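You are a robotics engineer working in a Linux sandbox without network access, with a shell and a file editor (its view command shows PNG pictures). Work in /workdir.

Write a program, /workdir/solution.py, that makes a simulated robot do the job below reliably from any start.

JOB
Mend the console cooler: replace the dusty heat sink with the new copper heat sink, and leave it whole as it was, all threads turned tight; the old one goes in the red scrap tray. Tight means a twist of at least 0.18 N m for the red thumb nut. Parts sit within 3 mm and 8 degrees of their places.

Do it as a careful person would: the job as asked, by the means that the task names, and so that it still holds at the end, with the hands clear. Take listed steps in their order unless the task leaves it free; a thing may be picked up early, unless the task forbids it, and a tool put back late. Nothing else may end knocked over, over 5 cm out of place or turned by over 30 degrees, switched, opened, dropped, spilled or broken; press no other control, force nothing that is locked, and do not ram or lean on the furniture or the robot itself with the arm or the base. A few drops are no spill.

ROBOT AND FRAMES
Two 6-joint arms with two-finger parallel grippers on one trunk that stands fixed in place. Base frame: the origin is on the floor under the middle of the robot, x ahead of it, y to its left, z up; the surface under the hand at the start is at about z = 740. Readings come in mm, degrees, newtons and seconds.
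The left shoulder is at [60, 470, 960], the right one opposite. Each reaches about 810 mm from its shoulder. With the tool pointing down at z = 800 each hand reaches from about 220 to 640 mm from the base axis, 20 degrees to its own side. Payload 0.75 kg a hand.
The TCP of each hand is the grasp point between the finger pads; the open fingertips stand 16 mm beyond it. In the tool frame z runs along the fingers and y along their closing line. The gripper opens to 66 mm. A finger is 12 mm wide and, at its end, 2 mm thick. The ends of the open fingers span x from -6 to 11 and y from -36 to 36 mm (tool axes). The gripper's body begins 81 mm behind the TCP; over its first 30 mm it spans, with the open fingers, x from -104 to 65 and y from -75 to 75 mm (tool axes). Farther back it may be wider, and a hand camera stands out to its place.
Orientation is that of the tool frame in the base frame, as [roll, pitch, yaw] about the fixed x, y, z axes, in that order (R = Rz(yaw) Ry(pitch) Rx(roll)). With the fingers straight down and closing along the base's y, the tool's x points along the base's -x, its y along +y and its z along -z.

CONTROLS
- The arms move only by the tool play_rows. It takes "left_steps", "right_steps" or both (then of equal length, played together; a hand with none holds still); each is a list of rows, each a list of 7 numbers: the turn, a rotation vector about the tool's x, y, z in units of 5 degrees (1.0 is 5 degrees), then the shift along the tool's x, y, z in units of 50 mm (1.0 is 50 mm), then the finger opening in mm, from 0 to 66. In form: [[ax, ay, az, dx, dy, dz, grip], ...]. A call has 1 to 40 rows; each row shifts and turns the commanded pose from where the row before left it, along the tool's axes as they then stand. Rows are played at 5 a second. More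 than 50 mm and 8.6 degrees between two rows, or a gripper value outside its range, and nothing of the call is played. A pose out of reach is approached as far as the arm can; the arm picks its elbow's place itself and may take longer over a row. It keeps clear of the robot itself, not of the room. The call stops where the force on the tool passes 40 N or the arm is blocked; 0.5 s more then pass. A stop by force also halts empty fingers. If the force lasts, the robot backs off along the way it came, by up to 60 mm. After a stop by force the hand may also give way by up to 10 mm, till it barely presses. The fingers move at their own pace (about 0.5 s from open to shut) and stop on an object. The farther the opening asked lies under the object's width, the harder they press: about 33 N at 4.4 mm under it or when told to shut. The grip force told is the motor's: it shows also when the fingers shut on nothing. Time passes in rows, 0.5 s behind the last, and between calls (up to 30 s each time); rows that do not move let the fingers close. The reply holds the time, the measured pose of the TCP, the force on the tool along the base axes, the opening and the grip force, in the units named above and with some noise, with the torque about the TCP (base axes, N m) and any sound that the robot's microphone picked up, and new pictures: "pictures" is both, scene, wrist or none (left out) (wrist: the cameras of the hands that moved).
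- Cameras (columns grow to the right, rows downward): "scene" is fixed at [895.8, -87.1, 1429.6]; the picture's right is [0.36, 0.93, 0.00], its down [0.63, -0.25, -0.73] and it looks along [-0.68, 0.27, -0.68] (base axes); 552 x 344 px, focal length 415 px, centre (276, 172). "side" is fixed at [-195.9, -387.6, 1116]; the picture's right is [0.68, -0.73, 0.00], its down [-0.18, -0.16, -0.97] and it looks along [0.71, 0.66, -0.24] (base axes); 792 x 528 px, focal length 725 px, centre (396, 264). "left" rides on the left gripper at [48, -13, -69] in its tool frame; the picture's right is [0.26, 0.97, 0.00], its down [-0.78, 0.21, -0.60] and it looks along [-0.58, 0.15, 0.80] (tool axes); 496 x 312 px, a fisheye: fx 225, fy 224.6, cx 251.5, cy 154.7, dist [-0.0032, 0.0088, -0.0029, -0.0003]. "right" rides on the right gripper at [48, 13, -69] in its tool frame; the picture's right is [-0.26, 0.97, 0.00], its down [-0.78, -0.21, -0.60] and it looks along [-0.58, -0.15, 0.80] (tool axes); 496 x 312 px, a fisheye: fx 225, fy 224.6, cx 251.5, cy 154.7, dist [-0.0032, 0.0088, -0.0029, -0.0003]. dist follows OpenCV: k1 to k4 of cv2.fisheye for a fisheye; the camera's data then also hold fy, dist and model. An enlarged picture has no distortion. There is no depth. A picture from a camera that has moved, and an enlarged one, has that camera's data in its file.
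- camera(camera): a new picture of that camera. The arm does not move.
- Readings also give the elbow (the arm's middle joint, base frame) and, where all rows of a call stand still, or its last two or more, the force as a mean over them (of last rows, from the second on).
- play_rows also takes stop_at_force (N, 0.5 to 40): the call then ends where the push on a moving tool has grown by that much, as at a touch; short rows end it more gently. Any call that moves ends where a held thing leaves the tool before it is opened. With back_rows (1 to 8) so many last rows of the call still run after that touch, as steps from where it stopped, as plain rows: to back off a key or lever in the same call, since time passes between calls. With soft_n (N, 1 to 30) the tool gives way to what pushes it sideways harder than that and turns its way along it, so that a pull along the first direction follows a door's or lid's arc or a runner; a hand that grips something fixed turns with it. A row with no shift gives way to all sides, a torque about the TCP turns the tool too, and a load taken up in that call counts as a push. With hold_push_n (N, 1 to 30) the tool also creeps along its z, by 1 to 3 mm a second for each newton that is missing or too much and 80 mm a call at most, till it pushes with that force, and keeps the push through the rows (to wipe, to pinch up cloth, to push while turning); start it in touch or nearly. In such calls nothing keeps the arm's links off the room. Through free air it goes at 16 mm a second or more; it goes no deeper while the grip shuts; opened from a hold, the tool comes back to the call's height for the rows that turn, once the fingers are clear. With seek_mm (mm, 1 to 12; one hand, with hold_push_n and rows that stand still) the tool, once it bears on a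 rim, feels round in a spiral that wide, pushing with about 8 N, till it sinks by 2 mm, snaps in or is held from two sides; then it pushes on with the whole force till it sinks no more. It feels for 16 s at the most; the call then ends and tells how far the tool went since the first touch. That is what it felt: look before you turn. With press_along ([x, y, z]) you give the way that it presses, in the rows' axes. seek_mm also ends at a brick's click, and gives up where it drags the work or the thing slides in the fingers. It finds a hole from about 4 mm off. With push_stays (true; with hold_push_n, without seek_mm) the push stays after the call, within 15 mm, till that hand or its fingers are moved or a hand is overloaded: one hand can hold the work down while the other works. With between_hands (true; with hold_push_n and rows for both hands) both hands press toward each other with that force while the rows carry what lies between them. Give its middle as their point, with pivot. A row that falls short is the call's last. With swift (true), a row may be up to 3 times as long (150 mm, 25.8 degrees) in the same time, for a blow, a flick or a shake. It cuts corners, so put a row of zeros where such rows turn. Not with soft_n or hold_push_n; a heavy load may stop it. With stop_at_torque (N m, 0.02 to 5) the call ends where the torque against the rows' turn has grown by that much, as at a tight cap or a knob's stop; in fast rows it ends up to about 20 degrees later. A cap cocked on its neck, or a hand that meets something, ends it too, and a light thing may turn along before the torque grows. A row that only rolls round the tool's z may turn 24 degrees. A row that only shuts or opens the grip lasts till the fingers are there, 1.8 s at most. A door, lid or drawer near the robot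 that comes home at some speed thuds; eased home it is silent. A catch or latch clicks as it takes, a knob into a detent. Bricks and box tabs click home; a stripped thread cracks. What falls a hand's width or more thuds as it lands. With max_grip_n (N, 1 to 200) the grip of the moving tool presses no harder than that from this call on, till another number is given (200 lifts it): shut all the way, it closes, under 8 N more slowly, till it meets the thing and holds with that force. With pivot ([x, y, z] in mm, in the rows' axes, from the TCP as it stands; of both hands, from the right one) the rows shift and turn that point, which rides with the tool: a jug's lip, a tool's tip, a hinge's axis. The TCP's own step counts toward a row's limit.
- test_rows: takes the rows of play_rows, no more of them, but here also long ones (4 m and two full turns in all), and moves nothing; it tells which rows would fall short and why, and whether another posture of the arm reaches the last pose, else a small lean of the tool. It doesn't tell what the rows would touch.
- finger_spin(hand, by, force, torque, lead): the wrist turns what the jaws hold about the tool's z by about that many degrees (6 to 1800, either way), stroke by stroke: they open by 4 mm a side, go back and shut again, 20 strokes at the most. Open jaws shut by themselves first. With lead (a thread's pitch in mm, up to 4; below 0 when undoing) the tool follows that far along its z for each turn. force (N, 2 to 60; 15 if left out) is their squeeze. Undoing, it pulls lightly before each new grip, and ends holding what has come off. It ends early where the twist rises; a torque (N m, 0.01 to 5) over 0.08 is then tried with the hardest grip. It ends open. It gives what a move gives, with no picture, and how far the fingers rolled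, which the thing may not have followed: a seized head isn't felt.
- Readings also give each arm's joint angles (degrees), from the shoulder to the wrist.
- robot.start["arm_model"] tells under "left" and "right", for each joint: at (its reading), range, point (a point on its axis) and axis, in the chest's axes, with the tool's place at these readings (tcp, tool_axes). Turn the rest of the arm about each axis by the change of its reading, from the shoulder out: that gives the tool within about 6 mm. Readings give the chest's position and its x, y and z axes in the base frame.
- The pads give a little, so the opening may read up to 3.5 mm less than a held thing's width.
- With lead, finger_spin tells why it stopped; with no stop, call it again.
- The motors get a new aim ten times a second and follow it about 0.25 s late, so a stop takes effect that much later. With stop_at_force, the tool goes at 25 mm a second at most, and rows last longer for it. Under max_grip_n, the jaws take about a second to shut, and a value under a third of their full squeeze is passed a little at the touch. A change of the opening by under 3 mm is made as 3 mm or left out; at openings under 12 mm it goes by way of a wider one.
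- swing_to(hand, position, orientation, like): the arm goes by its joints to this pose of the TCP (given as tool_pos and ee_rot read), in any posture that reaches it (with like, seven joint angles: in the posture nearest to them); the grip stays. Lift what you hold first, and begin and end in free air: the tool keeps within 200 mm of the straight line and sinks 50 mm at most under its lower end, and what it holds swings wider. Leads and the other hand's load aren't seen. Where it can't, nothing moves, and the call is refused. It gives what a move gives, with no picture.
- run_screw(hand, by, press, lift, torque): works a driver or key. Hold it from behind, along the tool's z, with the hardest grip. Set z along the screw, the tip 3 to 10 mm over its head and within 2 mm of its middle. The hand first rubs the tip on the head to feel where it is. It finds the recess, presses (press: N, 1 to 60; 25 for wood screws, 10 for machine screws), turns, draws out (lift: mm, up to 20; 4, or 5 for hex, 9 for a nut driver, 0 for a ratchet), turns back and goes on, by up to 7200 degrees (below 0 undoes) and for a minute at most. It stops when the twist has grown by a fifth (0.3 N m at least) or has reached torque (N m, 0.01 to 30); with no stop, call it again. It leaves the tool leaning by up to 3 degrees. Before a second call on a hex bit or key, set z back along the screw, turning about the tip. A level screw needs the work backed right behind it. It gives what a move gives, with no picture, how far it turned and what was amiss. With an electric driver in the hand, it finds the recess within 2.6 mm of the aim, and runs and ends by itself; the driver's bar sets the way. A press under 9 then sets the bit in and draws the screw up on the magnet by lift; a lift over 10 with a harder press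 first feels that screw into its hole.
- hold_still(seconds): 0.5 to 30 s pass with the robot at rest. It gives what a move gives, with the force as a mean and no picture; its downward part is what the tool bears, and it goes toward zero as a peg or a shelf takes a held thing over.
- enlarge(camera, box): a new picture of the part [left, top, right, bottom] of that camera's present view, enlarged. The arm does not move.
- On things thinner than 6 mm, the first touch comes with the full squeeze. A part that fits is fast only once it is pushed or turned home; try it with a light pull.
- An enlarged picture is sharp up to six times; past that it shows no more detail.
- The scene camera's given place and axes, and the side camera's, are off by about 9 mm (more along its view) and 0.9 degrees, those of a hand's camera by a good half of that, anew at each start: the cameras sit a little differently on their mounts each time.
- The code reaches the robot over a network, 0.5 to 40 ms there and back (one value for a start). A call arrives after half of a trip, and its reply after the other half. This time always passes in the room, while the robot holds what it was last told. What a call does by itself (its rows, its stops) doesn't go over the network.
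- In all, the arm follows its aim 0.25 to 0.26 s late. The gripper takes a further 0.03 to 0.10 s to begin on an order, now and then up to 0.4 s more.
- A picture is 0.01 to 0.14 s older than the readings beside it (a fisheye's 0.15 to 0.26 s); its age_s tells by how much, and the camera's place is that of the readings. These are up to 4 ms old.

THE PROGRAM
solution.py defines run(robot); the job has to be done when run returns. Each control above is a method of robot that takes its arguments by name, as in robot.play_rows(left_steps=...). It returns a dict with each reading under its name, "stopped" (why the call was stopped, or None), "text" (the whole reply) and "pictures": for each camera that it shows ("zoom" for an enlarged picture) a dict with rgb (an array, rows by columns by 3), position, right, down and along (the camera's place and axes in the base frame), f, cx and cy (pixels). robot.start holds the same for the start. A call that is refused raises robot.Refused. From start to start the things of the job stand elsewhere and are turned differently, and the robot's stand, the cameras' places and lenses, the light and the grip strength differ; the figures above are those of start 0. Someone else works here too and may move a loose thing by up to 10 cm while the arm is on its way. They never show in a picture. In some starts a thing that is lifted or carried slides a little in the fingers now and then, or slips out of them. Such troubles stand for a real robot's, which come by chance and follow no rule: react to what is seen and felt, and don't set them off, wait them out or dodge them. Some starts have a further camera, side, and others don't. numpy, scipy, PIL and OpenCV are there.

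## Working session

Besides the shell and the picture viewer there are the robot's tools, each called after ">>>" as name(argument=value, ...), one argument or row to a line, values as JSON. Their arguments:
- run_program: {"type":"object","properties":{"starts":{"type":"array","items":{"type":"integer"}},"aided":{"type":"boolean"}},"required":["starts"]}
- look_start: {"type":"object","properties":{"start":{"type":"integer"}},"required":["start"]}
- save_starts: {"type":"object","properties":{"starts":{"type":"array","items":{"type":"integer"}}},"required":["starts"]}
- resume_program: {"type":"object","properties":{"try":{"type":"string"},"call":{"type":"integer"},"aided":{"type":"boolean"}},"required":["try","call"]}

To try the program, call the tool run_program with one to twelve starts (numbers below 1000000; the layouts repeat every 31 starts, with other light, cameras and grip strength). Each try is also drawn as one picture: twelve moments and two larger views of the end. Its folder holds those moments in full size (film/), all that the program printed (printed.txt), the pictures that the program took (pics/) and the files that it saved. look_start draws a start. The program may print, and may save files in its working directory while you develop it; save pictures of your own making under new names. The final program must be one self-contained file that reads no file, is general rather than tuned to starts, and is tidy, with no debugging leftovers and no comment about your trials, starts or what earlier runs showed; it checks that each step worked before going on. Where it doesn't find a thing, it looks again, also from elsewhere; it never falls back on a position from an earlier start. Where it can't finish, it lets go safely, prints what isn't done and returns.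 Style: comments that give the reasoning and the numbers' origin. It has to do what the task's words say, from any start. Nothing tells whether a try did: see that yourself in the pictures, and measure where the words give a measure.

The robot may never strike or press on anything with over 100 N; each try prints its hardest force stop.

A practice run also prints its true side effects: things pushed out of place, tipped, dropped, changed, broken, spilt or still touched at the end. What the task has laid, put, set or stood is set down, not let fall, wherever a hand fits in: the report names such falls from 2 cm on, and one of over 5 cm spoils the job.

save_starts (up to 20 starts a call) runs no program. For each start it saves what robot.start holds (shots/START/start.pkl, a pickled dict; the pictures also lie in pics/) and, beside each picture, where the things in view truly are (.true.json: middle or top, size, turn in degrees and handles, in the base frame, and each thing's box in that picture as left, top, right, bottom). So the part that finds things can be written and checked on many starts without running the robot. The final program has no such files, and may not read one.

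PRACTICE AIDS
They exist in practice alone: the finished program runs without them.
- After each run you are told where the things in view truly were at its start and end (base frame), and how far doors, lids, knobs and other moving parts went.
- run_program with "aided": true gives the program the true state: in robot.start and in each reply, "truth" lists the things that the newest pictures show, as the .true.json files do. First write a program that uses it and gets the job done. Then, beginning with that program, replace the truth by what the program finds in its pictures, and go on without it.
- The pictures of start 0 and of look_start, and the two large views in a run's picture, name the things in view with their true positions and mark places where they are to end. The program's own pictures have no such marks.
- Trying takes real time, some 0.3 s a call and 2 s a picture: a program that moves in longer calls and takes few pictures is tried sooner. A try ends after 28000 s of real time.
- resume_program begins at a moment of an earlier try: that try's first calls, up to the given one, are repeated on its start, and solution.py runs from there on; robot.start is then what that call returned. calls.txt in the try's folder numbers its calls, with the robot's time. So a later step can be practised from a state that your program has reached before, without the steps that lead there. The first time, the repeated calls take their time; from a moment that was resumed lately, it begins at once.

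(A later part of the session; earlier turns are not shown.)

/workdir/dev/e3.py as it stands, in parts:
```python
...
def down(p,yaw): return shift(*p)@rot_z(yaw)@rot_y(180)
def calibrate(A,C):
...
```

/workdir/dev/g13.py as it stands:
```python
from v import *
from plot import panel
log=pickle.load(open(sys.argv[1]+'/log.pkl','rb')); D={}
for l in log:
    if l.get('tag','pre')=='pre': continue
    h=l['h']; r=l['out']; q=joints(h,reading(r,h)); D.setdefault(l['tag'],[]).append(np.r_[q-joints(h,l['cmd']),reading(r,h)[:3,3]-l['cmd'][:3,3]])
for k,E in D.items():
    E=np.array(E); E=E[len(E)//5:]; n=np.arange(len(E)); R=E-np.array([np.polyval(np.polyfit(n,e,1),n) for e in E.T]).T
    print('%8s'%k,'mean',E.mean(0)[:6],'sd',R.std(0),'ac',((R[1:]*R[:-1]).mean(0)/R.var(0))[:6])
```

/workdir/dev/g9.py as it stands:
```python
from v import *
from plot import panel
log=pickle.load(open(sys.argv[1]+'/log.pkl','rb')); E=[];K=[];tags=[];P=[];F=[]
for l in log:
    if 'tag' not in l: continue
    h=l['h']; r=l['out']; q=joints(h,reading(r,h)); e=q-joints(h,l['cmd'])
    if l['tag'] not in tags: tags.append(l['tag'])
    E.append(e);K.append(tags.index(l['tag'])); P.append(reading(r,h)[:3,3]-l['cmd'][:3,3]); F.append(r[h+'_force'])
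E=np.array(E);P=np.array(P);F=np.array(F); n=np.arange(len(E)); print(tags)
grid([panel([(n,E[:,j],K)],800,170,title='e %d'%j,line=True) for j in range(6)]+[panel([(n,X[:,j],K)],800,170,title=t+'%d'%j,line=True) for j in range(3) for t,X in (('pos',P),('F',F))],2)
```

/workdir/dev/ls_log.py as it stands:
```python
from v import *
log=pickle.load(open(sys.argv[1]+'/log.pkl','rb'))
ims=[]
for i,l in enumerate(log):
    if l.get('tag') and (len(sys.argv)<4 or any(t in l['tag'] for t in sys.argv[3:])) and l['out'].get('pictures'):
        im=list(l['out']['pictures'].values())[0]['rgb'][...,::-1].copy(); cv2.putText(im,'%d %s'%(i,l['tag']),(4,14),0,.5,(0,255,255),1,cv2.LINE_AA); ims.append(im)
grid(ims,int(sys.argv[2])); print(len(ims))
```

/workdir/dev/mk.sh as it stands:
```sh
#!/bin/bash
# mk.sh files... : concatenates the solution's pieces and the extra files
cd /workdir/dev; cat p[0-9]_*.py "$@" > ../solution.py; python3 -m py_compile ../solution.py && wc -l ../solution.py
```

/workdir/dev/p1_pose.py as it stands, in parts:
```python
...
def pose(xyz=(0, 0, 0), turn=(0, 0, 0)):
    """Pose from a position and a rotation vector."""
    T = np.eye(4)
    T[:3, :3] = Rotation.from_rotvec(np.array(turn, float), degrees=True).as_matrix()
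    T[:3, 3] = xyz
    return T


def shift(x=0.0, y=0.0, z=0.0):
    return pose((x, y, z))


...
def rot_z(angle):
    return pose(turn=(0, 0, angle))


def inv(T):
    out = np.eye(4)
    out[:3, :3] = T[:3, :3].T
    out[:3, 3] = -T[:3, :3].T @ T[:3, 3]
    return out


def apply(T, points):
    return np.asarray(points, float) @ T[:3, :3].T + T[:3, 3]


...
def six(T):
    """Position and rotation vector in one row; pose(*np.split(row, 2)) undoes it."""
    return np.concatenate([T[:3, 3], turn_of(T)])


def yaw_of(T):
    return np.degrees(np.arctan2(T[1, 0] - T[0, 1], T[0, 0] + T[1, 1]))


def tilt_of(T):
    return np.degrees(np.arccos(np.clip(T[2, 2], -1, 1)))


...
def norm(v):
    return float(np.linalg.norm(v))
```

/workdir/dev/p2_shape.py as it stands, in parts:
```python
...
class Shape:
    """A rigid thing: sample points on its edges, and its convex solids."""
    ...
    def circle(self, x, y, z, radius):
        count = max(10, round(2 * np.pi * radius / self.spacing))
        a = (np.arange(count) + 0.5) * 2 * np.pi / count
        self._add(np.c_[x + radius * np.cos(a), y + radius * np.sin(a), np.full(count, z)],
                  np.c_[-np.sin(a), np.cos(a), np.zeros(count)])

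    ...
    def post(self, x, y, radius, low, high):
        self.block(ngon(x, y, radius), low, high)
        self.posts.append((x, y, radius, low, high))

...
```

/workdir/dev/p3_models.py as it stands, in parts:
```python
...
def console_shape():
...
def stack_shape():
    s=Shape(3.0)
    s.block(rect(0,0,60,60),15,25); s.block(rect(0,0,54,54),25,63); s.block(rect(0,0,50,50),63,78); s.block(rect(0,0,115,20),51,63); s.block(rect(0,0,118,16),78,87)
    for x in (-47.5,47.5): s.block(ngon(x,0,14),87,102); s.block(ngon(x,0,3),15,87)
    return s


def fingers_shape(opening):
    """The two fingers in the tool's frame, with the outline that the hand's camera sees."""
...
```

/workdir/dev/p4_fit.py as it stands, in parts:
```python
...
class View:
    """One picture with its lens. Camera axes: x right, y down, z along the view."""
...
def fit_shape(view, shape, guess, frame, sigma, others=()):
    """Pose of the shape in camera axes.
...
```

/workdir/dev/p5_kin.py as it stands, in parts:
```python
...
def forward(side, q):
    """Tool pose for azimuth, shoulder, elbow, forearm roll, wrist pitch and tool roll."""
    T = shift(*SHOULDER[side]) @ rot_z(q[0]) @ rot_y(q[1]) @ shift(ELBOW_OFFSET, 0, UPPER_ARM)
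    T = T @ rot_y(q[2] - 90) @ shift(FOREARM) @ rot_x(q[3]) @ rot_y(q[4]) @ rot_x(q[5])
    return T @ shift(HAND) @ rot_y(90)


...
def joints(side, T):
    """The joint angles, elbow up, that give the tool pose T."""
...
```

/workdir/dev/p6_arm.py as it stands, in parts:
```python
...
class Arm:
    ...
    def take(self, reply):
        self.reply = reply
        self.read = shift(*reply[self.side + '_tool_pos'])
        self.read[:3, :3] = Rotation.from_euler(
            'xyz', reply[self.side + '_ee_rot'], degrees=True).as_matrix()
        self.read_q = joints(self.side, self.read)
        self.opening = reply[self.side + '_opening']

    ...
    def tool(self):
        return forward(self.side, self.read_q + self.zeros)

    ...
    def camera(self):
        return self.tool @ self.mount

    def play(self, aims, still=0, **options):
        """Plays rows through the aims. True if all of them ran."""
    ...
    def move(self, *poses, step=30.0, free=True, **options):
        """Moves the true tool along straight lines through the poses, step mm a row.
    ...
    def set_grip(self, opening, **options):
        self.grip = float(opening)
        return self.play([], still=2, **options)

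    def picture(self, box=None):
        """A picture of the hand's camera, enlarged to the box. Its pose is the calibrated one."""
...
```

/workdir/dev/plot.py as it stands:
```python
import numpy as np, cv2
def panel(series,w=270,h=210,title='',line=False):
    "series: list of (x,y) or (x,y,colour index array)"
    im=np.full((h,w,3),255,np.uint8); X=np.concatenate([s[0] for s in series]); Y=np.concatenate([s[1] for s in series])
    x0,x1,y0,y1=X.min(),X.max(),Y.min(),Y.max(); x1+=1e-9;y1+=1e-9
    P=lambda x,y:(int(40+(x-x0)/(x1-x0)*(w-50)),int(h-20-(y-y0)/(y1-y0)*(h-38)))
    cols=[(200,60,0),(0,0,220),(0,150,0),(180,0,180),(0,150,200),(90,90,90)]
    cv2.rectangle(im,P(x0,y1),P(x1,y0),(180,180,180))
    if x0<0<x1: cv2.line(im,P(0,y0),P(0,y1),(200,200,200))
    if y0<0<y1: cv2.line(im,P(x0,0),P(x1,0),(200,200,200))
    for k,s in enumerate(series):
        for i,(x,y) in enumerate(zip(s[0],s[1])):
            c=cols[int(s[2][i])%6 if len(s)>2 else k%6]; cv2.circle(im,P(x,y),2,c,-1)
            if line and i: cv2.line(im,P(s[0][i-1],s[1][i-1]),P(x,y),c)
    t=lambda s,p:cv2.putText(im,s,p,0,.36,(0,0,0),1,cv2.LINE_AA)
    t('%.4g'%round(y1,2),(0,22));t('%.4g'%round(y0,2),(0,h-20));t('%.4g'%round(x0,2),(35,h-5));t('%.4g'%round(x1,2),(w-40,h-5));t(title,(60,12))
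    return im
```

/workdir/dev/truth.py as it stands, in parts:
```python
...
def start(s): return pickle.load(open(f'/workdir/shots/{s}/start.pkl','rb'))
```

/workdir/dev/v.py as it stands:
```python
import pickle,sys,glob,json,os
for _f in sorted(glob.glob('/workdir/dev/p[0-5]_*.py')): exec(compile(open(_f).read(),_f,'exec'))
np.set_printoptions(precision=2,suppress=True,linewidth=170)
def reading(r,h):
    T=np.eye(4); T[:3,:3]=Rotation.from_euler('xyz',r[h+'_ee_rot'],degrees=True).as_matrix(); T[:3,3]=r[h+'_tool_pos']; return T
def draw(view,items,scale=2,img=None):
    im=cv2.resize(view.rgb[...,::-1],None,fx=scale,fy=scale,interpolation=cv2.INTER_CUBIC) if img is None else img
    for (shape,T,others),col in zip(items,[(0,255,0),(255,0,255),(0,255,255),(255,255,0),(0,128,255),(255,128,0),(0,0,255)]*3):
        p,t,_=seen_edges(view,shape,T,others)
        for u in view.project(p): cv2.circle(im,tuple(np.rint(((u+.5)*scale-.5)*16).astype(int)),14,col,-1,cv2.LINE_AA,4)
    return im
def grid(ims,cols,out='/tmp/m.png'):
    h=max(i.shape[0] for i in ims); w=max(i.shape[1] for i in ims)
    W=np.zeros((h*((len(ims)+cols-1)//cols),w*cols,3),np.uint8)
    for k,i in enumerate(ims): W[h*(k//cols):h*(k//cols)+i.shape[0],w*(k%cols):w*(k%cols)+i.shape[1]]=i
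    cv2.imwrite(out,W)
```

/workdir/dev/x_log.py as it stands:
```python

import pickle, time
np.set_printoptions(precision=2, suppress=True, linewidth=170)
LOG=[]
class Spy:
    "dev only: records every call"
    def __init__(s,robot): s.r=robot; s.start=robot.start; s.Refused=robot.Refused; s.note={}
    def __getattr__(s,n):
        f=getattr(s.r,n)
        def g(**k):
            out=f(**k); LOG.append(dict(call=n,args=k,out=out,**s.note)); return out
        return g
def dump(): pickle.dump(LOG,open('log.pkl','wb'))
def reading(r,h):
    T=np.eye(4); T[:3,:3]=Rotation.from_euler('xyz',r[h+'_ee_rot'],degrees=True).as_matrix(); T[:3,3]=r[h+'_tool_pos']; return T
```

```bash
cd /workdir/dev; python3 g13.py ../runs/010_start0; python3 g9.py ../runs/010_start0
```

```text
    .031 mean [-0.16 -0.13 -0.38 -0.21  0.13 -0.27] sd [0.09 0.04 0.07 0.1  0.09 0.11 0.46 0.39 0.33] ac [0.78 0.57 0.62 0.66 0.25 0.83]
   .03-1 mean [-0.01  1.13  0.01  0.45 -0.1  -0.16] sd [0.07 0.04 0.09 0.14 0.13 0.1  0.64 0.47 0.49] ac [0.8  0.18 0.59 0.78 0.57 0.85]
     .11 mean [-0.28  0.   -0.85 -0.09  0.36 -0.4 ] sd [0.08 0.1  0.13 0.15 0.18 0.18 0.44 0.4  0.51] ac [0.42 0.69 0.6  0.2  0.54 0.58]
    .1-1 mean [ 0.05  1.16  0.19  0.45 -0.16 -0.24] sd [0.07 0.09 0.15 0.13 0.16 0.13 0.5  0.4  0.43] ac [0.18 0.65 0.58 0.1  0.59 0.64]
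     .31 mean [-0.22 -0.23 -0.79 -0.13  0.44 -0.41] sd [0.08 0.12 0.17 0.19 0.18 0.16 0.5  0.43 0.3 ] ac [-0.77  0.64  0.61 -0.22  0.62  0.18]
    .3-1 mean [-0.01  1.18  0.22  0.48 -0.11 -0.32] sd [0.09 0.09 0.12 0.12 0.16 0.21 0.53 0.4  0.41] ac [ 0.22 -0.05  0.11 -0.12  0.32  0.29]
      11 mean [-0.26 -0.31 -0.77 -0.23  0.45 -0.43] sd [0.09 0.11 0.23 0.15 0.19 0.2  0.58 0.69 0.43] ac [-0.4   0.21  0.03  0.06 -0.26 -0.29]
     1-1 mean [-0.19  1.18  0.55  0.46 -0.53 -0.45] sd [0.08 0.11 0.23 0.12 0.21 0.17 0.47 0.78 0.6 ] ac [-0.06 -0.1  -0.08 -0.56 -0.44  0.11]
 1still1 mean [-0.2  -0.26 -0.62 -0.17  0.27 -0.31] sd [0.14 0.08 0.17 0.15 0.22 0.18 0.64 0.95 0.55] ac [ 0.26 -0.19 -0.25 -0.41 -0.16  0.46]
1still-1 mean [-0.04  1.19 -0.09  0.32  0.19 -0.27] sd [0.09 0.14 0.21 0.13 0.22 0.2  0.6  0.54 0.58] ac [-0.12 -0.07 -0.08 -0.35 -0.21  0.01]
  decel1 mean [-0.21 -0.14 -0.69 -0.18  0.31 -0.32] sd [0.09 0.1  0.17 0.13 0.14 0.16 0.78 0.47 0.21] ac [-0.19 -0.16 -0.17 -0.51 -0.22  0.14]
 decel-1 mean [ 0.    1.13  0.13  0.43  0.03 -0.28] sd [0.05 0.07 0.12 0.14 0.11 0.16 0.47 0.44 0.56] ac [-0.38 -0.33 -0.23 -0.27 -0.07 -0.31]
['pre', '.031', '.03-1', '.11', '.1-1', '.31', '.3-1', '11', '1-1', '1still1', '1still-1', 'decel1', 'decel-1']
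```

View /tmp/m.png

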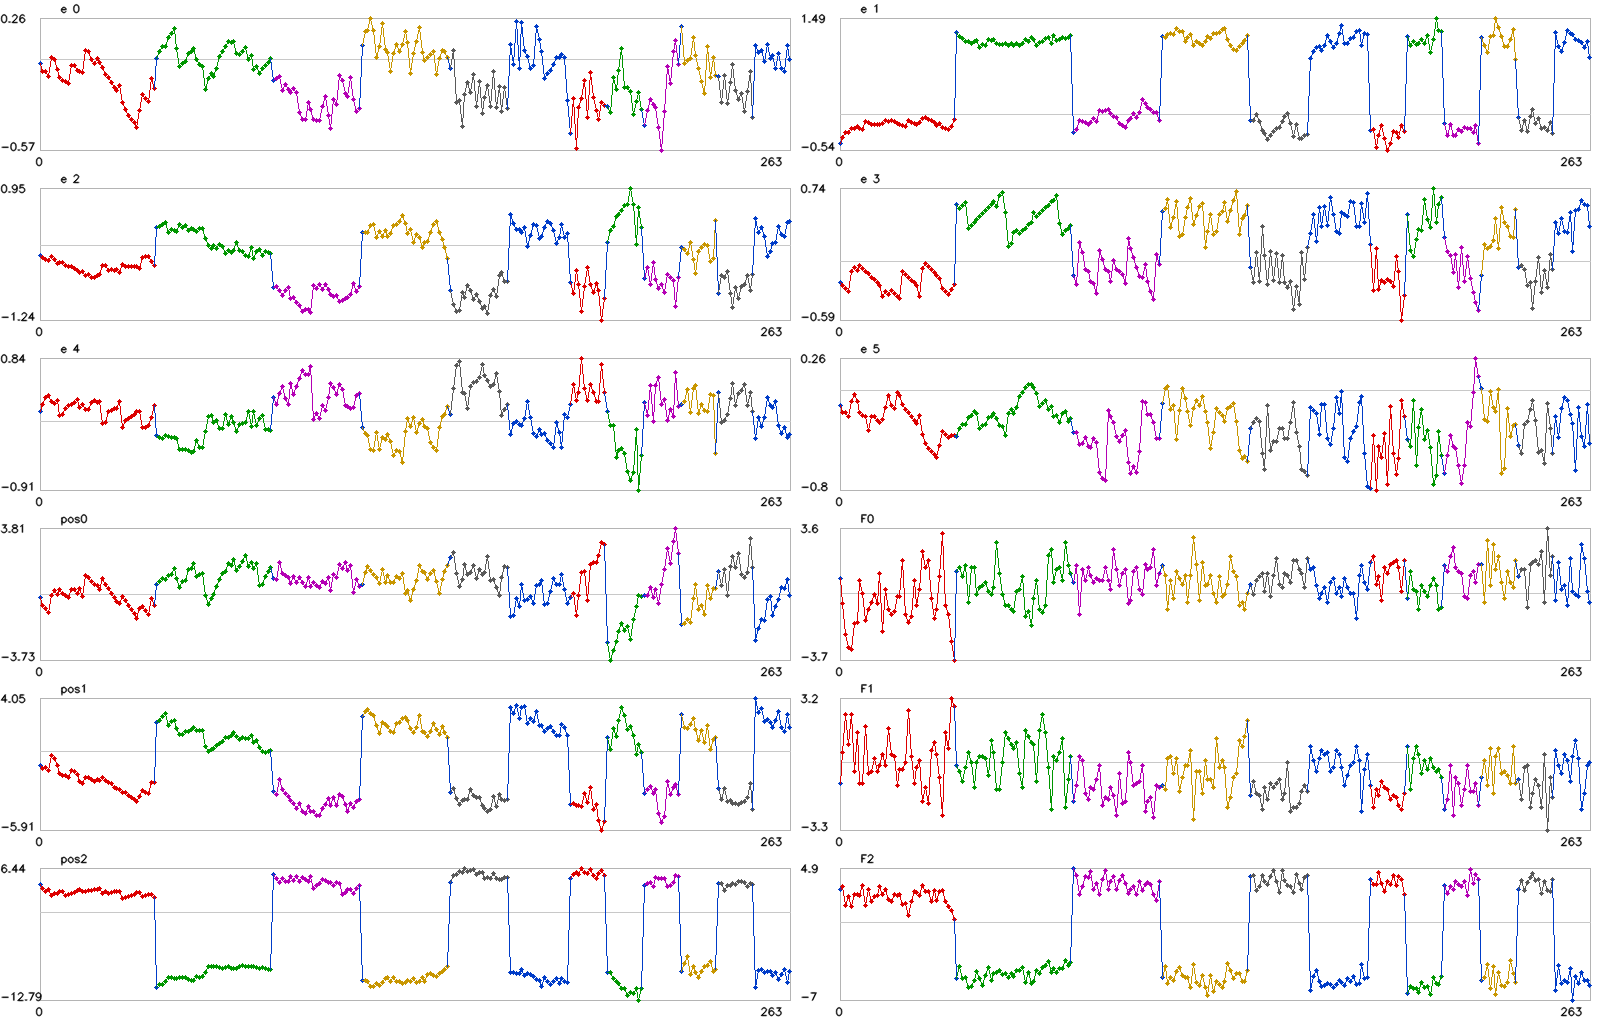

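```bash
cd /workdir/dev; sed '/^def work/,$d' e3.py > e_cal.py; cat >> e_cal.py <<'E'
def setup(robot):
    global T,h,A,O,C,B
    T={t['name']:t for t in robot.start['truth']}
    c=np.array(T['clamp bar']['centre']); yaw=T['clamp bar']['yaw']
    h='left' if c[1]>0 else 'right'; o='right' if h=='left' else 'left'
    O=Arm(robot,o); A=Arm(robot,h); C=pose((*c[:2],752),(0,0,yaw))
    O.move(down([300,-400 if o=='right' else 400,1000],0))
    C=calibrate(A,C)
    B=pose((*T['beige job board']['centre'][:2],752),(0,0,T['beige job board']['yaw']))
def shot(tag,box=(110,10,390,290)):
    A.robot.note=dict(tag=tag,h=h,C=C,cam=A.camera,tool=A.tool,opening=A.opening,mount=A.mount); v=A.picture(box); A.robot.note={}; return v
def tru(*names):
    t=A.robot.camera(camera='scene')['truth']
    print('   TRUTH',[(x['name'][-7:],x['centre'],x['yaw'],x['tilt']) for x in t if any(n in x['name'] for n in names) and 'centre' in x and 'leaf' not in x['name']])
def descend(G,hs=(20,10,5,2,0)):
    for z in hs: A.move(shift(z=z)@G,step=5)
def rolled(T,q5): return T@rot_z(q5-joints(A.side,T)[5])
def roll(by,per=24,**k):
    n=int(np.ceil(abs(by)/per)); rows=[[0,0,by/n/5,0,0,0,A.grip]]*n
    A.take(A.robot.play_rows(**{h+'_steps':rows},**k)); A.aim=A.aim@rot_z(by)
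    if A.reply['stopped']: A.aim=A.aim@rot_z(A.read_q[5]-joints(h,A.aim)[5])
def centre(): A.play([forward(h,A.read_q-A.lag.mean(0))])
E
cat > e5.py <<'E'
def work(robot):
    setup(robot)
    G=rolled(C@down((-47.5,0,106),0),150); N=C@shift(-47.5,0,106)
    def st(tag):
        r=A.reply; print(tag,'t',r['time'],'p',(inv(N)@A.tool)[:3,3],'tilt %.1f q5 %.1f'%(180-tilt_of(A.tool),A.read_q[5]),'F',r[h+'_force'],'Tz',r[h+'_wrist_torque'][2],'o',A.opening,r[h+'_gripper_force'],r['stopped'] or '')
    A.move(shift(z=40)@G); A.set_grip(40); descend(G); st('down'); centre(); st('centred')
    for k in range(6):
        A.set_grip(0); st('shut')
        if k==0:
            for i in range(8): roll(-5); st('  r')
            tru('nut','console'); roll(-260)
        else: roll(-300)
        st('rolled'); tru('nut','console'); shot('rolled',(170,60,330,220))
        z0=A.tool[2,3]; a0=A.aim
        for dz in (3,6,9): A.play([shift(z=dz)@a0]); st('  pull%d'%dz)
        if A.tool[2,3]-z0>4: break
        A.play([a0]); A.set_grip(38); st('opened'); roll(300); st('back')
E
./mk.sh x_log.py e_cal.py e5.py
```

```text
644 ../solution.py
```

>>> run_program(
  starts=[0],
  aided=true,
)

```text
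start 0: the program ran to its end; ended at 109 s after 87 calls; force stops 0; side effects: none; picture: runs/011_start0/film.png
truly, at the start (base frame, mm): open games console middle [369.0, 101.0, 801.0], turned -86.0 degrees; copper heat sink middle [449.0, -75.0, 768.0], turned -17.0 degrees; blue air collar middle [374.0, 102.0, 813.0], turned -86.0 degrees; processor fan middle [374.0, 102.0, 822.0], turned -86.0 degrees; clamp bar middle [374.0, 102.0, 834.0], turned -86.0 degrees; red thumb nut middle [371.0, 149.0, 846.0], turned -86.0 degrees; red thumb nut middle [377.0, 54.0, 846.0], turned -86.0 degrees; dusty heat sink middle [374.0, 102.0, 787.0], turned -86.0 degrees; scrap tray top [416.0, 305.0, 756.0], turned -91.0 degrees; beige job board middle [356.0, 62.0, 746.0], turned -91.0 degrees; console cooler leaflet middle [635.0, 13.0, 873.0], turned -102.0 degrees; red scrap tray middle [416.0, 305.0, 766.0], turned -91.0 degrees
truly, at the end (base frame, mm): open games console middle [397.0, 109.0, 801.0], turned -97.0 degrees; copper heat sink middle [449.0, -75.0, 768.0], turned -17.0 degrees; blue air collar middle [401.0, 108.0, 813.0], turned -97.0 degrees; processor fan middle [401.0, 108.0, 822.0], turned -97.0 degrees; clamp bar middle [401.0, 108.0, 834.0], turned -97.0 degrees; red thumb nut middle [407.0, 156.0, 850.0], turned -23.0 degrees; red thumb nut middle [396.0, 60.0, 846.0], turned -97.0 degrees; dusty heat sink middle [401.0, 108.0, 787.0], turned -97.0 degrees; scrap tray top [417.0, 305.0, 756.0], turned -91.0 degrees; beige job board middle [357.0, 62.0, 746.0], turned -91.0 degrees; red scrap tray middle [417.0, 305.0, 766.0], turned -91.0 degrees; console cooler leaflet middle [635.0, 13.0, 873.0], turned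 -102.0 degrees
ack t 74.0 p [0.23 0.48 1.48] tilt 0.1 q5 148.6 F [1.2, -1.7, 0.0] Tz 0.04 o 38.4 0.3 
shut t 75.2 p [0.24 0.58 1.48] tilt 0.1 q5 148.9 F [-0.9, 0.4, -0.3] Tz 0.0 o 0.0 23.6 
rolled t 78.3 p [-0.07  0.18  1.68] tilt 0.1 q5 -150.8 F [2.9, -2.7, -0.4] Tz 0.05 o 0.0 23.0 
   TRUTH [('console', [396.0, 109.0, 801.0], -97.0, 0), ('umb nut', [407.0, 156.0, 849.0], 68.0, 0), ('umb nut', [395.0, 60.0, 846.0], -97.0, 0)]
  pull3 t 79.1 p [-0.17  0.09  1.68] tilt 0.1 q5 -151.0 F [-0.9, 0.3, -1.7] Tz -0.01 o 0.0 23.0 
  pull6 t 79.8 p [-1.71 -1.38  2.07] tilt 0.7 q5 -150.9 F [0.8, -0.6, -4.0] Tz 0.0 o 0.0 22.9 
  pull9 t 80.6 p [-2.5  -1.97  2.67] tilt 1.0 q5 -150.9 F [-0.7, 0.1, -5.5] Tz 0.01 o 0.0 22.6 
opened t 82.4 p [ 3.61 -2.71  3.01] tilt 0.3 q5 -151.2 F [2.3, -3.7, 2.7] Tz 0.05 o 37.8 0.0 
back t 85.5 p [ 0.72 -0.17  3.07] tilt 0.1 q5 148.8 F [-5.1, 5.5, 0.5] Tz -0.03 o 38.0 0.0 
shut t 86.7 p [0.73 0.03 3.17] tilt 0.1 q5 148.9 F [-4.3, 3.4, 0.6] Tz -0.01 o 0.0 25.7 
rolled t 89.8 p [1.44 0.42 3.18] tilt 0.3 q5 -150.7 F [-0.7, 0.5, 1.4] Tz -0.04 o 0.0 25.8 
   TRUTH [('console', [396.0, 109.0, 801.0], -97.0, 0), ('umb nut', [407.0, 156.0, 849.0], 159.0, 0), ('umb nut', [396.0, 60.0, 846.0], -97.0, 0)]
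  pull3 t 90.6 p [1.04 0.13 3.19] tilt 0.2 q5 -150.8 F [-0.7, 1.5, -1.4] Tz -0.05 o 0.0 25.4 
  pull6 t 91.3 p [-0.18 -1.14  3.49] tilt 0.5 q5 -150.7 F [-2.9, 2.0, -2.2] Tz -0.04 o 0.0 25.4 
  pull9 t 92.1 p [-1.31 -2.12  3.68] tilt 0.9 q5 -150.7 F [2.3, -2.2, -4.8] Tz -0.05 o 0.0 25.7 
opened t 94.0 p [ 4.22 -2.43  3.51] tilt 0.5 q5 -151.2 F [3.0, -6.2, 3.0] Tz 0.04 o 37.8 0.0 
back t 97.1 p [ 0.3  -0.54  3.68] tilt 0.2 q5 148.7 F [-0.6, 2.0, 2.3] Tz -0.05 o 38.0 0.0 
shut t 98.2 p [ 0.71 -0.04  3.58] tilt 0.3 q5 148.8 F [-0.7, 0.8, 1.6] Tz 0.04 o 0.0 25.5 
rolled t 101.3 p [0.46 0.38 3.29] tilt 0.3 q5 -150.8 F [0.7, -0.8, 0.4] Tz 0.05 o 0.0 25.9 
   TRUTH [('console', [396.0, 109.0, 801.0], -97.0, 0), ('umb nut', [407.0, 156.0, 849.0], -113.0, 0), ('umb nut', [396.0, 60.0, 846.0], -97.0, 0)]
  pull3 t 102.2 p [0.45 0.47 3.28] tilt 0.2 q5 -150.9 F [-0.6, 1.0, -1.3] Tz 0.08 o 0.0 26.1 
  pull6 t 102.9 p [-0.26 -0.22  3.58] tilt 0.2 q5 -150.9 F [1.6, -1.2, -2.2] Tz 0.0 o 0.0 25.9 
  pull9 t 103.6 p [-1.38 -1.3   3.67] tilt 0.6 q5 -150.9 F [1.8, -1.7, -4.4] Tz 0.01 o 0.0 25.9 
opened t 105.5 p [ 3.45 -2.49  3.73] tilt 0.5 q5 -150.7 F [-1.8, -1.0, 3.3] Tz -0.02 o 37.8 0.2 
back t 108.6 p [ 0.84 -0.98  3.46] tilt 0.1 q5 148.7 F [-3.5, 3.8, 0.2] Tz -0.07 o 38.0 0.0
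```

```bash
cd /workdir/dev; head -c 7000 ../runs/011_start0/printed.txt; python3 ls_log.py ../runs/011_start0 3
```

```text
mount [ 44.91  -3.94 -56.36] 0.9735430815322547
cal 0.8973428767664595 770
cal 0.9003671596992262 867
cal 0.8805153414738232 784
cal 0.8943059596354723 501
fit [ 1.17 -0.63  1.02 -3.37 -0.58  1.76 -0.21 -0.02  0.01 -0.15  0.09  0.14  0.15  0.11  0.03 -0.01] 0.6848147451937976
down t 32.9 p [ 0.1  -0.3  -0.49] tilt 0.2 q5 148.9 F [-2.5, 2.9, 1.4] Tz -0.04 o 40.0 0.0 
centred t 33.6 p [-1.02 -1.08 -0.3 ] tilt 0.5 q5 149.0 F [-3.2, 4.6, -2.5] Tz -0.02 o 40.0 0.2 
shut t 34.8 p [-0.73 -1.29 -0.2 ] tilt 0.5 q5 149.0 F [-0.4, 0.6, 0.2] Tz 0.02 o 26.4 33.0 
  r t 35.5 p [-0.51 -0.7  -0.2 ] tilt 0.4 q5 145.1 F [1.2, -2.0, 1.3] Tz -0.11 o 26.0 33.0 
  r t 36.2 p [-0.5  -0.59 -0.1 ] tilt 0.4 q5 141.3 F [-2.0, 3.8, -0.1] Tz -0.34 o 26.0 32.8 
  r t 37.0 p [-0.51 -0.6  -0.11] tilt 0.4 q5 135.8 F [-4.9, 5.2, -0.5] Tz -0.32 o 26.0 33.0 
  r t 37.7 p [-0.4 -0.5 -0.1] tilt 0.3 q5 130.8 F [-5.6, 5.3, 0.4] Tz -0.28 o 26.0 32.7 
  r t 38.5 p [-0.4 -0.5 -0.1] tilt 0.3 q5 125.5 F [0.6, 0.0, -0.3] Tz -0.22 o 26.0 32.8 
  r t 39.2 p [-0.48 -0.49 -0.09] tilt 0.4 q5 120.1 F [-1.4, 1.7, -0.3] Tz -0.15 o 26.0 32.7 
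  r t 39.9 p [-0.47 -0.48 -0.08] tilt 0.5 q5 115.0 F [-0.7, -1.3, -0.4] Tz -0.03 o 26.0 32.9 
  r t 40.7 p [-0.58 -0.48 -0.09] tilt 0.4 q5 109.7 F [0.0, -0.9, -0.3] Tz -0.01 o 26.0 32.5 
   TRUTH [('console', [369.0, 101.0, 801.0], -86.0, 0), ('umb nut', [371.0, 150.0, 846.0], -52.0, 0), ('umb nut', [377.0, 54.0, 846.0], -86.0, 0)]
rolled t 43.6 p [-0.01 -0.73  0.4 ] tilt 0.3 q5 -150.3 F [-2.3, 2.7, -0.8] Tz -0.13 o 26.0 33.2 
   TRUTH [('console', [369.0, 101.0, 801.0], -86.0, 0), ('umb nut', [371.0, 150.0, 847.0], -153.0, 0), ('umb nut', [377.0, 54.0, 846.0], -86.0, 0)]
  pull3 t 44.4 p [ 0.01 -0.72  0.41] tilt 0.4 q5 -150.4 F [-3.5, 3.0, -5.1] Tz -0.12 o 26.0 33.3 
  pull6 t 45.1 p [-0.1  -0.82  0.41] tilt 0.4 q5 -150.5 F [1.3, 0.2, -8.8] Tz -0.06 o 26.0 33.2 
  pull9 t 45.9 p [-1.15 -2.4   0.42] tilt 0.9 q5 -150.8 F [0.7, -2.6, -11.4] Tz -0.06 o 26.0 32.8 
opened t 47.7 p [ 0.7  -0.24  0.61] tilt 0.2 q5 -151.1 F [0.9, -0.5, -0.3] Tz 0.05 o 38.0 0.0 
back t 50.9 p [0.95 0.56 0.51] tilt 0.2 q5 148.7 F [1.6, -2.4, -0.2] Tz -0.01 o 38.0 0.0 
shut t 52.0 p [0.1  1.3  0.69] tilt 0.1 q5 149.0 F [1.0, -1.6, -0.5] Tz -0.02 o 26.0 33.3 
rolled t 55.1 p [ 2.25 -2.44  0.82] tilt 0.3 q5 -150.5 F [-3.1, 3.0, -0.5] Tz -0.04 o 26.0 33.1 
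   TRUTH [('console', [368.0, 102.0, 801.0], -85.0, 0), ('umb nut', [369.0, 150.0, 848.0], 144.0, 0), ('umb nut', [377.0, 55.0, 846.0], -85.0, 0)]
  pull3 t 55.9 p [ 2.25 -2.44  0.82] tilt 0.3 q5 -150.6 F [-0.9, 0.3, -2.9] Tz -0.11 o 26.0 32.8 
  pull6 t 56.7 p [ 0.77 -3.08  0.84] tilt 0.6 q5 -150.6 F [-1.2, 0.1, -6.3] Tz -0.05 o 26.0 32.8 
  pull9 t 57.4 p [-0.49 -4.67  1.12] tilt 1.1 q5 -150.7 F [-2.9, 1.6, -7.8] Tz -0.05 o 26.0 33.2 
opened t 59.3 p [ 0.85 -1.56  0.93] tilt 0.4 q5 -150.8 F [0.3, -1.1, 1.2] Tz -0.03 o 38.0 0.1 
back t 62.4 p [ 0.4  -1.85  0.2 ] tilt 0.3 q5 148.6 F [2.9, -2.6, -0.5] Tz -0.02 o 38.0 0.1 
shut t 63.5 p [-1.73  0.66  0.36] tilt 0.3 q5 148.6 F [0.3, 0.7, 0.1] Tz 0.07 o 25.2 33.4 
rolled t 66.7 p [ 2.18 -1.7   0.63] tilt 0.3 q5 -150.1 F [1.2, -1.6, -1.0] Tz -0.09 o 23.4 33.4 
   TRUTH [('console', [368.0, 107.0, 801.0], -84.0, 0), ('umb nut', [368.0, 156.0, 849.0], -19.0, 0), ('umb nut', [378.0, 60.0, 846.0], -84.0, 0)]
  pull3 t 67.5 p [ 1.55 -2.4   0.62] tilt 0.3 q5 -150.6 F [-2.8, -0.2, -4.6] Tz -0.09 o 23.4 32.9 
  pull6 t 68.2 p [ 0.44 -3.47  0.73] tilt 0.7 q5 -150.7 F [-4.2, 2.5, -6.4] Tz -0.06 o 23.2 32.6 
  pull9 t 68.9 p [-0.96 -4.54  0.72] tilt 1.2 q5 -150.7 F [-4.1, 2.2, -7.8] Tz -0.02 o 23.2 32.6 
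opened t 70.8 p [ 0.58 -2.2   1.17] tilt 0.4 q5 -151.4 F [-2.5, 1.9, 0.1] Tz 0.0 o 38.4 0.1 
back t 74.0 p [0.23 0.48 1.48] tilt 0.1 q5 148.6 F [1.2, -1.7, 0.0] Tz 0.04 o 38.4 0.3 
shut t 75.2 p [0.24 0.58 1.48] tilt 0.1 q5 148.9 F [-0.9, 0.4, -0.3] Tz 0.0 o 0.0 23.6 
rolled t 78.3 p [-0.07  0.18  1.68] tilt 0.1 q5 -150.8 F [2.9, -2.7, -0.4] Tz 0.05 o 0.0 23.0 
   TRUTH [('console', [396.0, 109.0, 801.0], -97.0, 0), ('umb nut', [407.0, 156.0, 849.0], 68.0, 0), ('umb nut', [395.0, 60.0, 846.0], -97.0, 0)]
  pull3 t 79.1 p [-0.17  0.09  1.68] tilt 0.1 q5 -151.0 F [-0.9, 0.3, -1.7] Tz -0.01 o 0.0 23.0 
  pull6 t 79.8 p [-1.71 -1.38  2.07] tilt 0.7 q5 -150.9 F [0.8, -0.6, -4.0] Tz 0.0 o 0.0 22.9 
  pull9 t 80.6 p [-2.5  -1.97  2.67] tilt 1.0 q5 -150.9 F [-0.7, 0.1, -5.5] Tz 0.01 o 0.0 22.6 
opened t 82.4 p [ 3.61 -2.71  3.01] tilt 0.3 q5 -151.2 F [2.3, -3.7, 2.7] Tz 0.05 o 37.8 0.0 
back t 85.5 p [ 0.72 -0.17  3.07] tilt 0.1 q5 148.8 F [-5.1, 5.5, 0.5] Tz -0.03 o 38.0 0.0 
shut t 86.7 p [0.73 0.03 3.17] tilt 0.1 q5 148.9 F [-4.3, 3.4, 0.6] Tz -0.01 o 0.0 25.7 
rolled t 89.8 p [1.44 0.42 3.18] tilt 0.3 q5 -150.7 F [-0.7, 0.5, 1.4] Tz -0.04 o 0.0 25.8 
   TRUTH [('console', [396.0, 109.0, 801.0], -97.0, 0), ('umb nut', [407.0, 156.0, 849.0], 159.0, 0), ('umb nut', [396.0, 60.0, 846.0], -97.0, 0)]
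  pull3 t 90.6 p [1.04 0.13 3.19] tilt 0.2 q5 -150.8 F [-0.7, 1.5, -1.4] Tz -0.05 o 0.0 25.4 
  pull6 t 91.3 p [-0.18 -1.14  3.49] tilt 0.5 q5 -150.7 F [-2.9, 2.0, -2.2] Tz -0.04 o 0.0 25.4 
  pull9 t 92.1 p [-1.31 -2.12  3.68] tilt 0.9 q5 -150.7 F [2.3, -2.2, -4.8] Tz -0.05 o 0.0 25.7 
opened t 94.0 p [ 4.22 -2.43  3.51] tilt 0.5 q5 -151.2 F [3.0, -6.2, 3.0] Tz 0.04 o 37.8 0.0 
back t 97.1 p [ 0.3  -0.54  3.68] tilt 0.2 q5 148.7 F [-0.6, 2.0, 2.3] Tz -0.05 o 38.0 0.0 
shut t 98.2 p [ 0.71 -0.04  3.58] tilt 0.3 q5 148.8 F [-0.7, 0.8, 1.6] Tz 0.04 o 0.0 25.5 
rolled t 101.3 p [0.46 0.38 3.29] tilt 0.3 q5 -150.8 F [0.7, -0.8, 0.4] Tz 0.05 o 0.0 25.9 
   TRUTH [('console', [396.0, 109.0, 801.0], -97.0, 0), ('umb nut', [407.0, 156.0, 849.0], -113.0, 0), ('umb nut', [396.0, 60.0, 846.0], -97.0, 0)]
  pull3 t 102.2 p [0.45 0.47 3.28] tilt 0.2 q5 -150.9 F [-0.6, 1.0, -1.3] Tz 0.08 o 0.0 26.1 
  pull6 t 102.9 p [-0.26 -0.22  3.58] tilt 0.2 q5 -150.9 F [1.6, -1.2, -2.2] Tz 0.0 o 0.0 25.9 
  pull9 t 103.6 p [-1.38 -1.3   3.67] tilt 0.6 q5 -150.9 F [1.8, -1.7, -4.4] Tz 0.01 o 0.0 25.9 
opened t 105.5 p [ 3.45 -2.49  3.73] tilt 0.5 q5 -150.7 F [-1.8, -1.0, 3.3] Tz -0.02 o 37.8 0.2 
back t 108.6 p [ 0.84 -0.98  3.46] tilt 0.1 q5 148.7 F [-3.5, 3.8, 0.2] Tz -0.07 o 38.0 0.0 
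6
```

View /tmp/m.png

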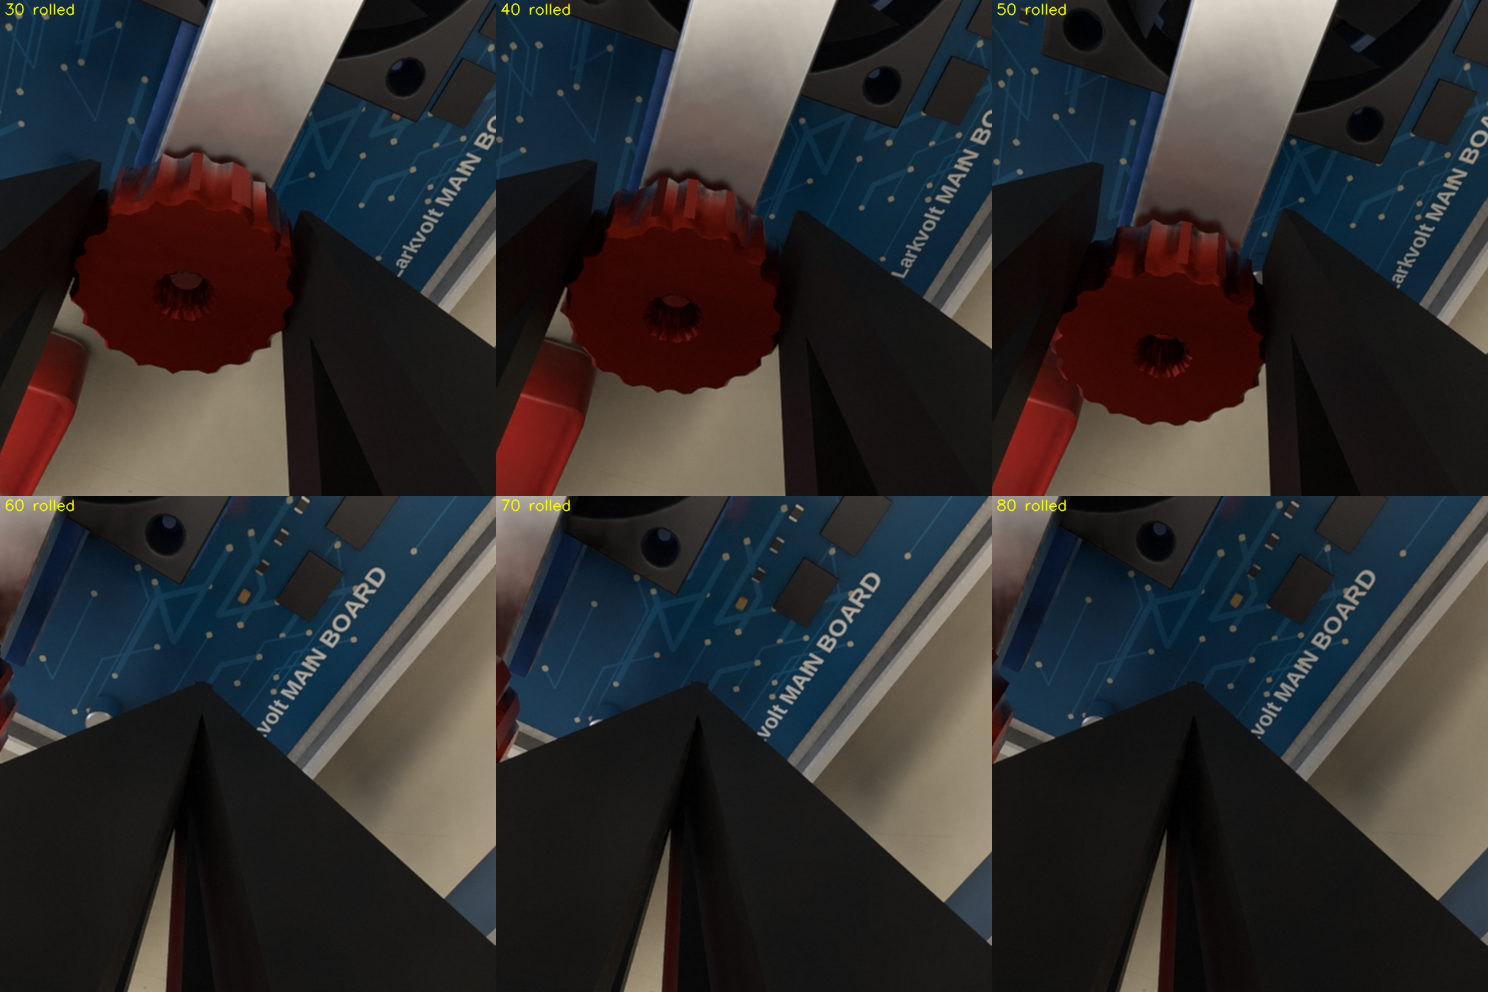

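```bash
cd /workdir/dev; cat > g14.py <<'E'
from v import *
def nut():
    s=Shape(1.0); s.circle(0,0,15,13.5); s.circle(0,0,15,3.7); s.post(0,0,13.4,5,14.9); return s
ims=[]
for run,tags in (('009_start0',('nut down',)),('011_start0',('rolled',))):
  log=pickle.load(open(f'../runs/{run}/log.pkl','rb'))
  for l in [l for l in log if l.get('tag') in tags][:3 if run[1]=='1' else 1]:
    v=View(l['out']['pictures']['zoom']); N=l['C']@shift(-47.5,0,87); T=inv(l['cam'])@N
    for sg in ([4,4,2,.1,.1,.1],[1,1,1,.1,.1,.1]):
        f=fit_shape(v,nut(),T,T,sg,[(fingers_shape(l['opening']),inv(l['mount']),0)]); T=f.T
    print('%.2f'%f.share,'nut top in tool',apply(l['mount']@T,[0,0,15]),'vs place',(inv(N)@l['cam']@T)[:3,3],f.spread[:3])
    im=draw(v,[(nut(),T,[]),(fingers_shape(l['opening']),inv(l['mount']),[])],1.5,np.clip((cv2.resize(v.rgb[...,::-1],None,fx=1.5,fy=1.5)/200.)**.6*255,0,255).astype(np.uint8)); ims.append(im)
grid(ims,2)
E
python3 g14.py
```

```text
0.57 nut top in tool [-0.    0.64  4.08] vs place [-0.01 -1.11  0.18] [0.17 0.07 0.23]
0.34 nut top in tool [-3.12  0.45  7.36] vs place [-3.05 -1.68 -2.95] [0.13 0.06 0.17]
0.36 nut top in tool [-6.98  0.55  6.81] vs place [-4.55 -4.06 -1.99] [0.14 0.05 0.17]
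0.37 nut top in tool [-12.33  -0.22   5.4 ] vs place [-10.02  -3.31  -0.83] [0.15 0.05 0.17]
```

View /tmp/m.png

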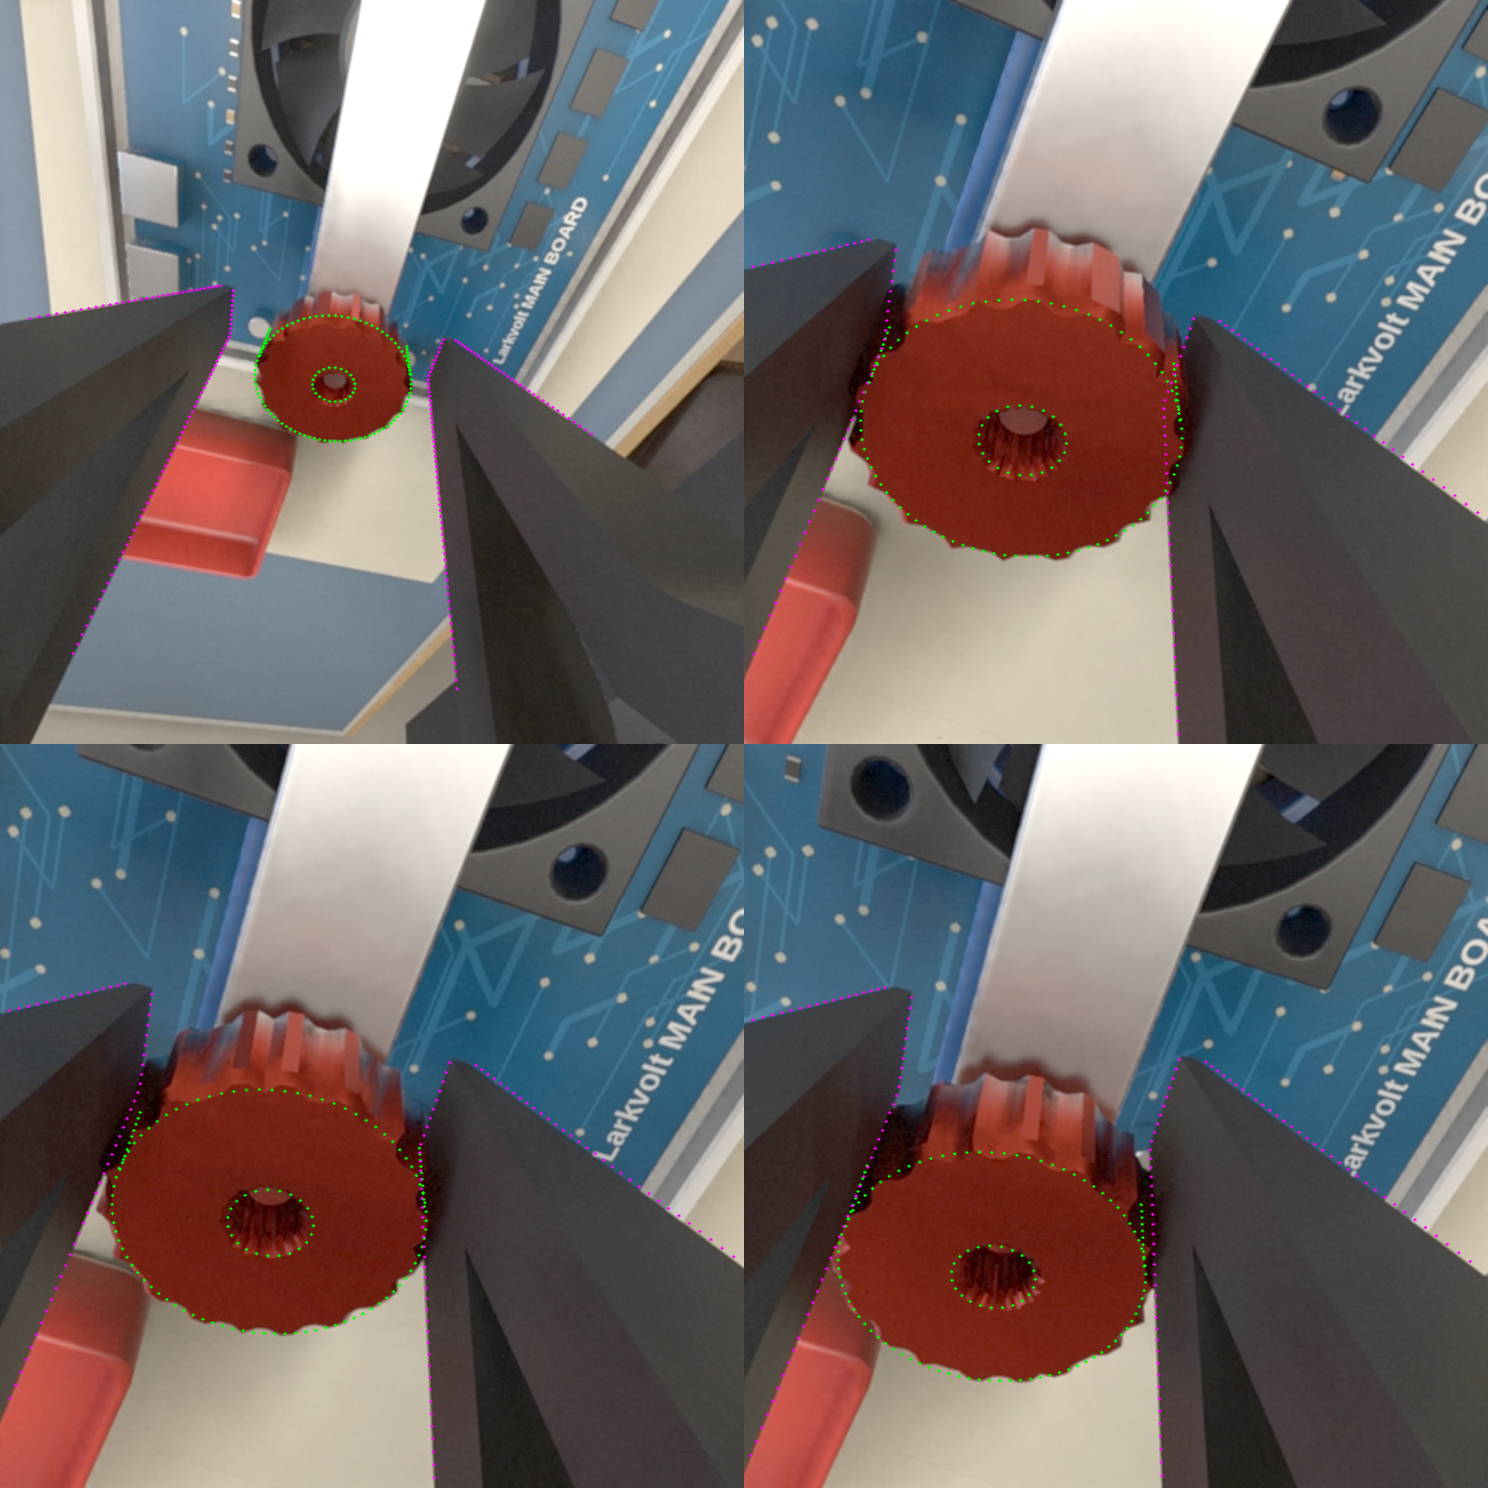

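```bash
cd /workdir/dev; cat >> e_cal.py <<'E'
def nut_shape():
    s=Shape(1.0); s.circle(0,0,15,13.6); s.circle(0,0,15,3.7); s.post(0,0,13.4,5,14.9); return s
CON=console_shape(); STK=stack_shape(); NUT=nut_shape()
def look(tag,box=(100,0,400,300),wide=3):
    global C
    v=shot(tag,box); T=inv(v.pose)@C
    f=fit_shape(v,CON,T,T,[wide,wide,.4,.1,.1,wide/2],[(STK,T,3.0),(fingers_shape(A.opening),inv(A.mount),2)])
    N=v.pose@f.T; C=pose((*N[:2,3],C[2,3]),(0,0,yaw_of(N))); return v,f
E
cat > e6.py <<'E'
def work(robot):
    setup(robot); C0=C.copy(); up=0
    def st(tag):
        r=A.reply; N=C@shift(-47.5,0,106); print(tag,'t',r['time'],'stud in tool',(inv(A.tool)@N)[:3,3],'tilt %.1f'%(180-tilt_of(A.tool)),'F',r[h+'_force'],'Tz',r[h+'_wrist_torque'][2],'o',A.opening,'C',six(inv(C0)@C)[[0,1,5]],r['stopped'] or '')
    def G(): return rolled(C@down((-47.5,0,105.5+up),0),165)
    A.move(shift(z=40)@G()); A.set_grip(40); descend(G())
    for k in range(12):
        look('open')
        for i in range(4):
            if norm((inv(G())@A.tool)[:2,3])<.6 and abs((inv(G())@A.tool)[2,3])<1.2: break
            A.move(G(),step=4)
        st('%d centred(%d)'%(k,i))
        A.set_grip(0,max_grip_n=(25,10,10,10,33,33,15,15,10,10,10,10)[k]); look('shut'); st('  shut')
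        roll(-330); look('rolled'); st('  rolled'); up+=1.15
        A.set_grip(38); tru('nut'); roll(330)
E
./mk.sh x_log.py e_cal.py e6.py
```

```text
650 ../solution.py
```

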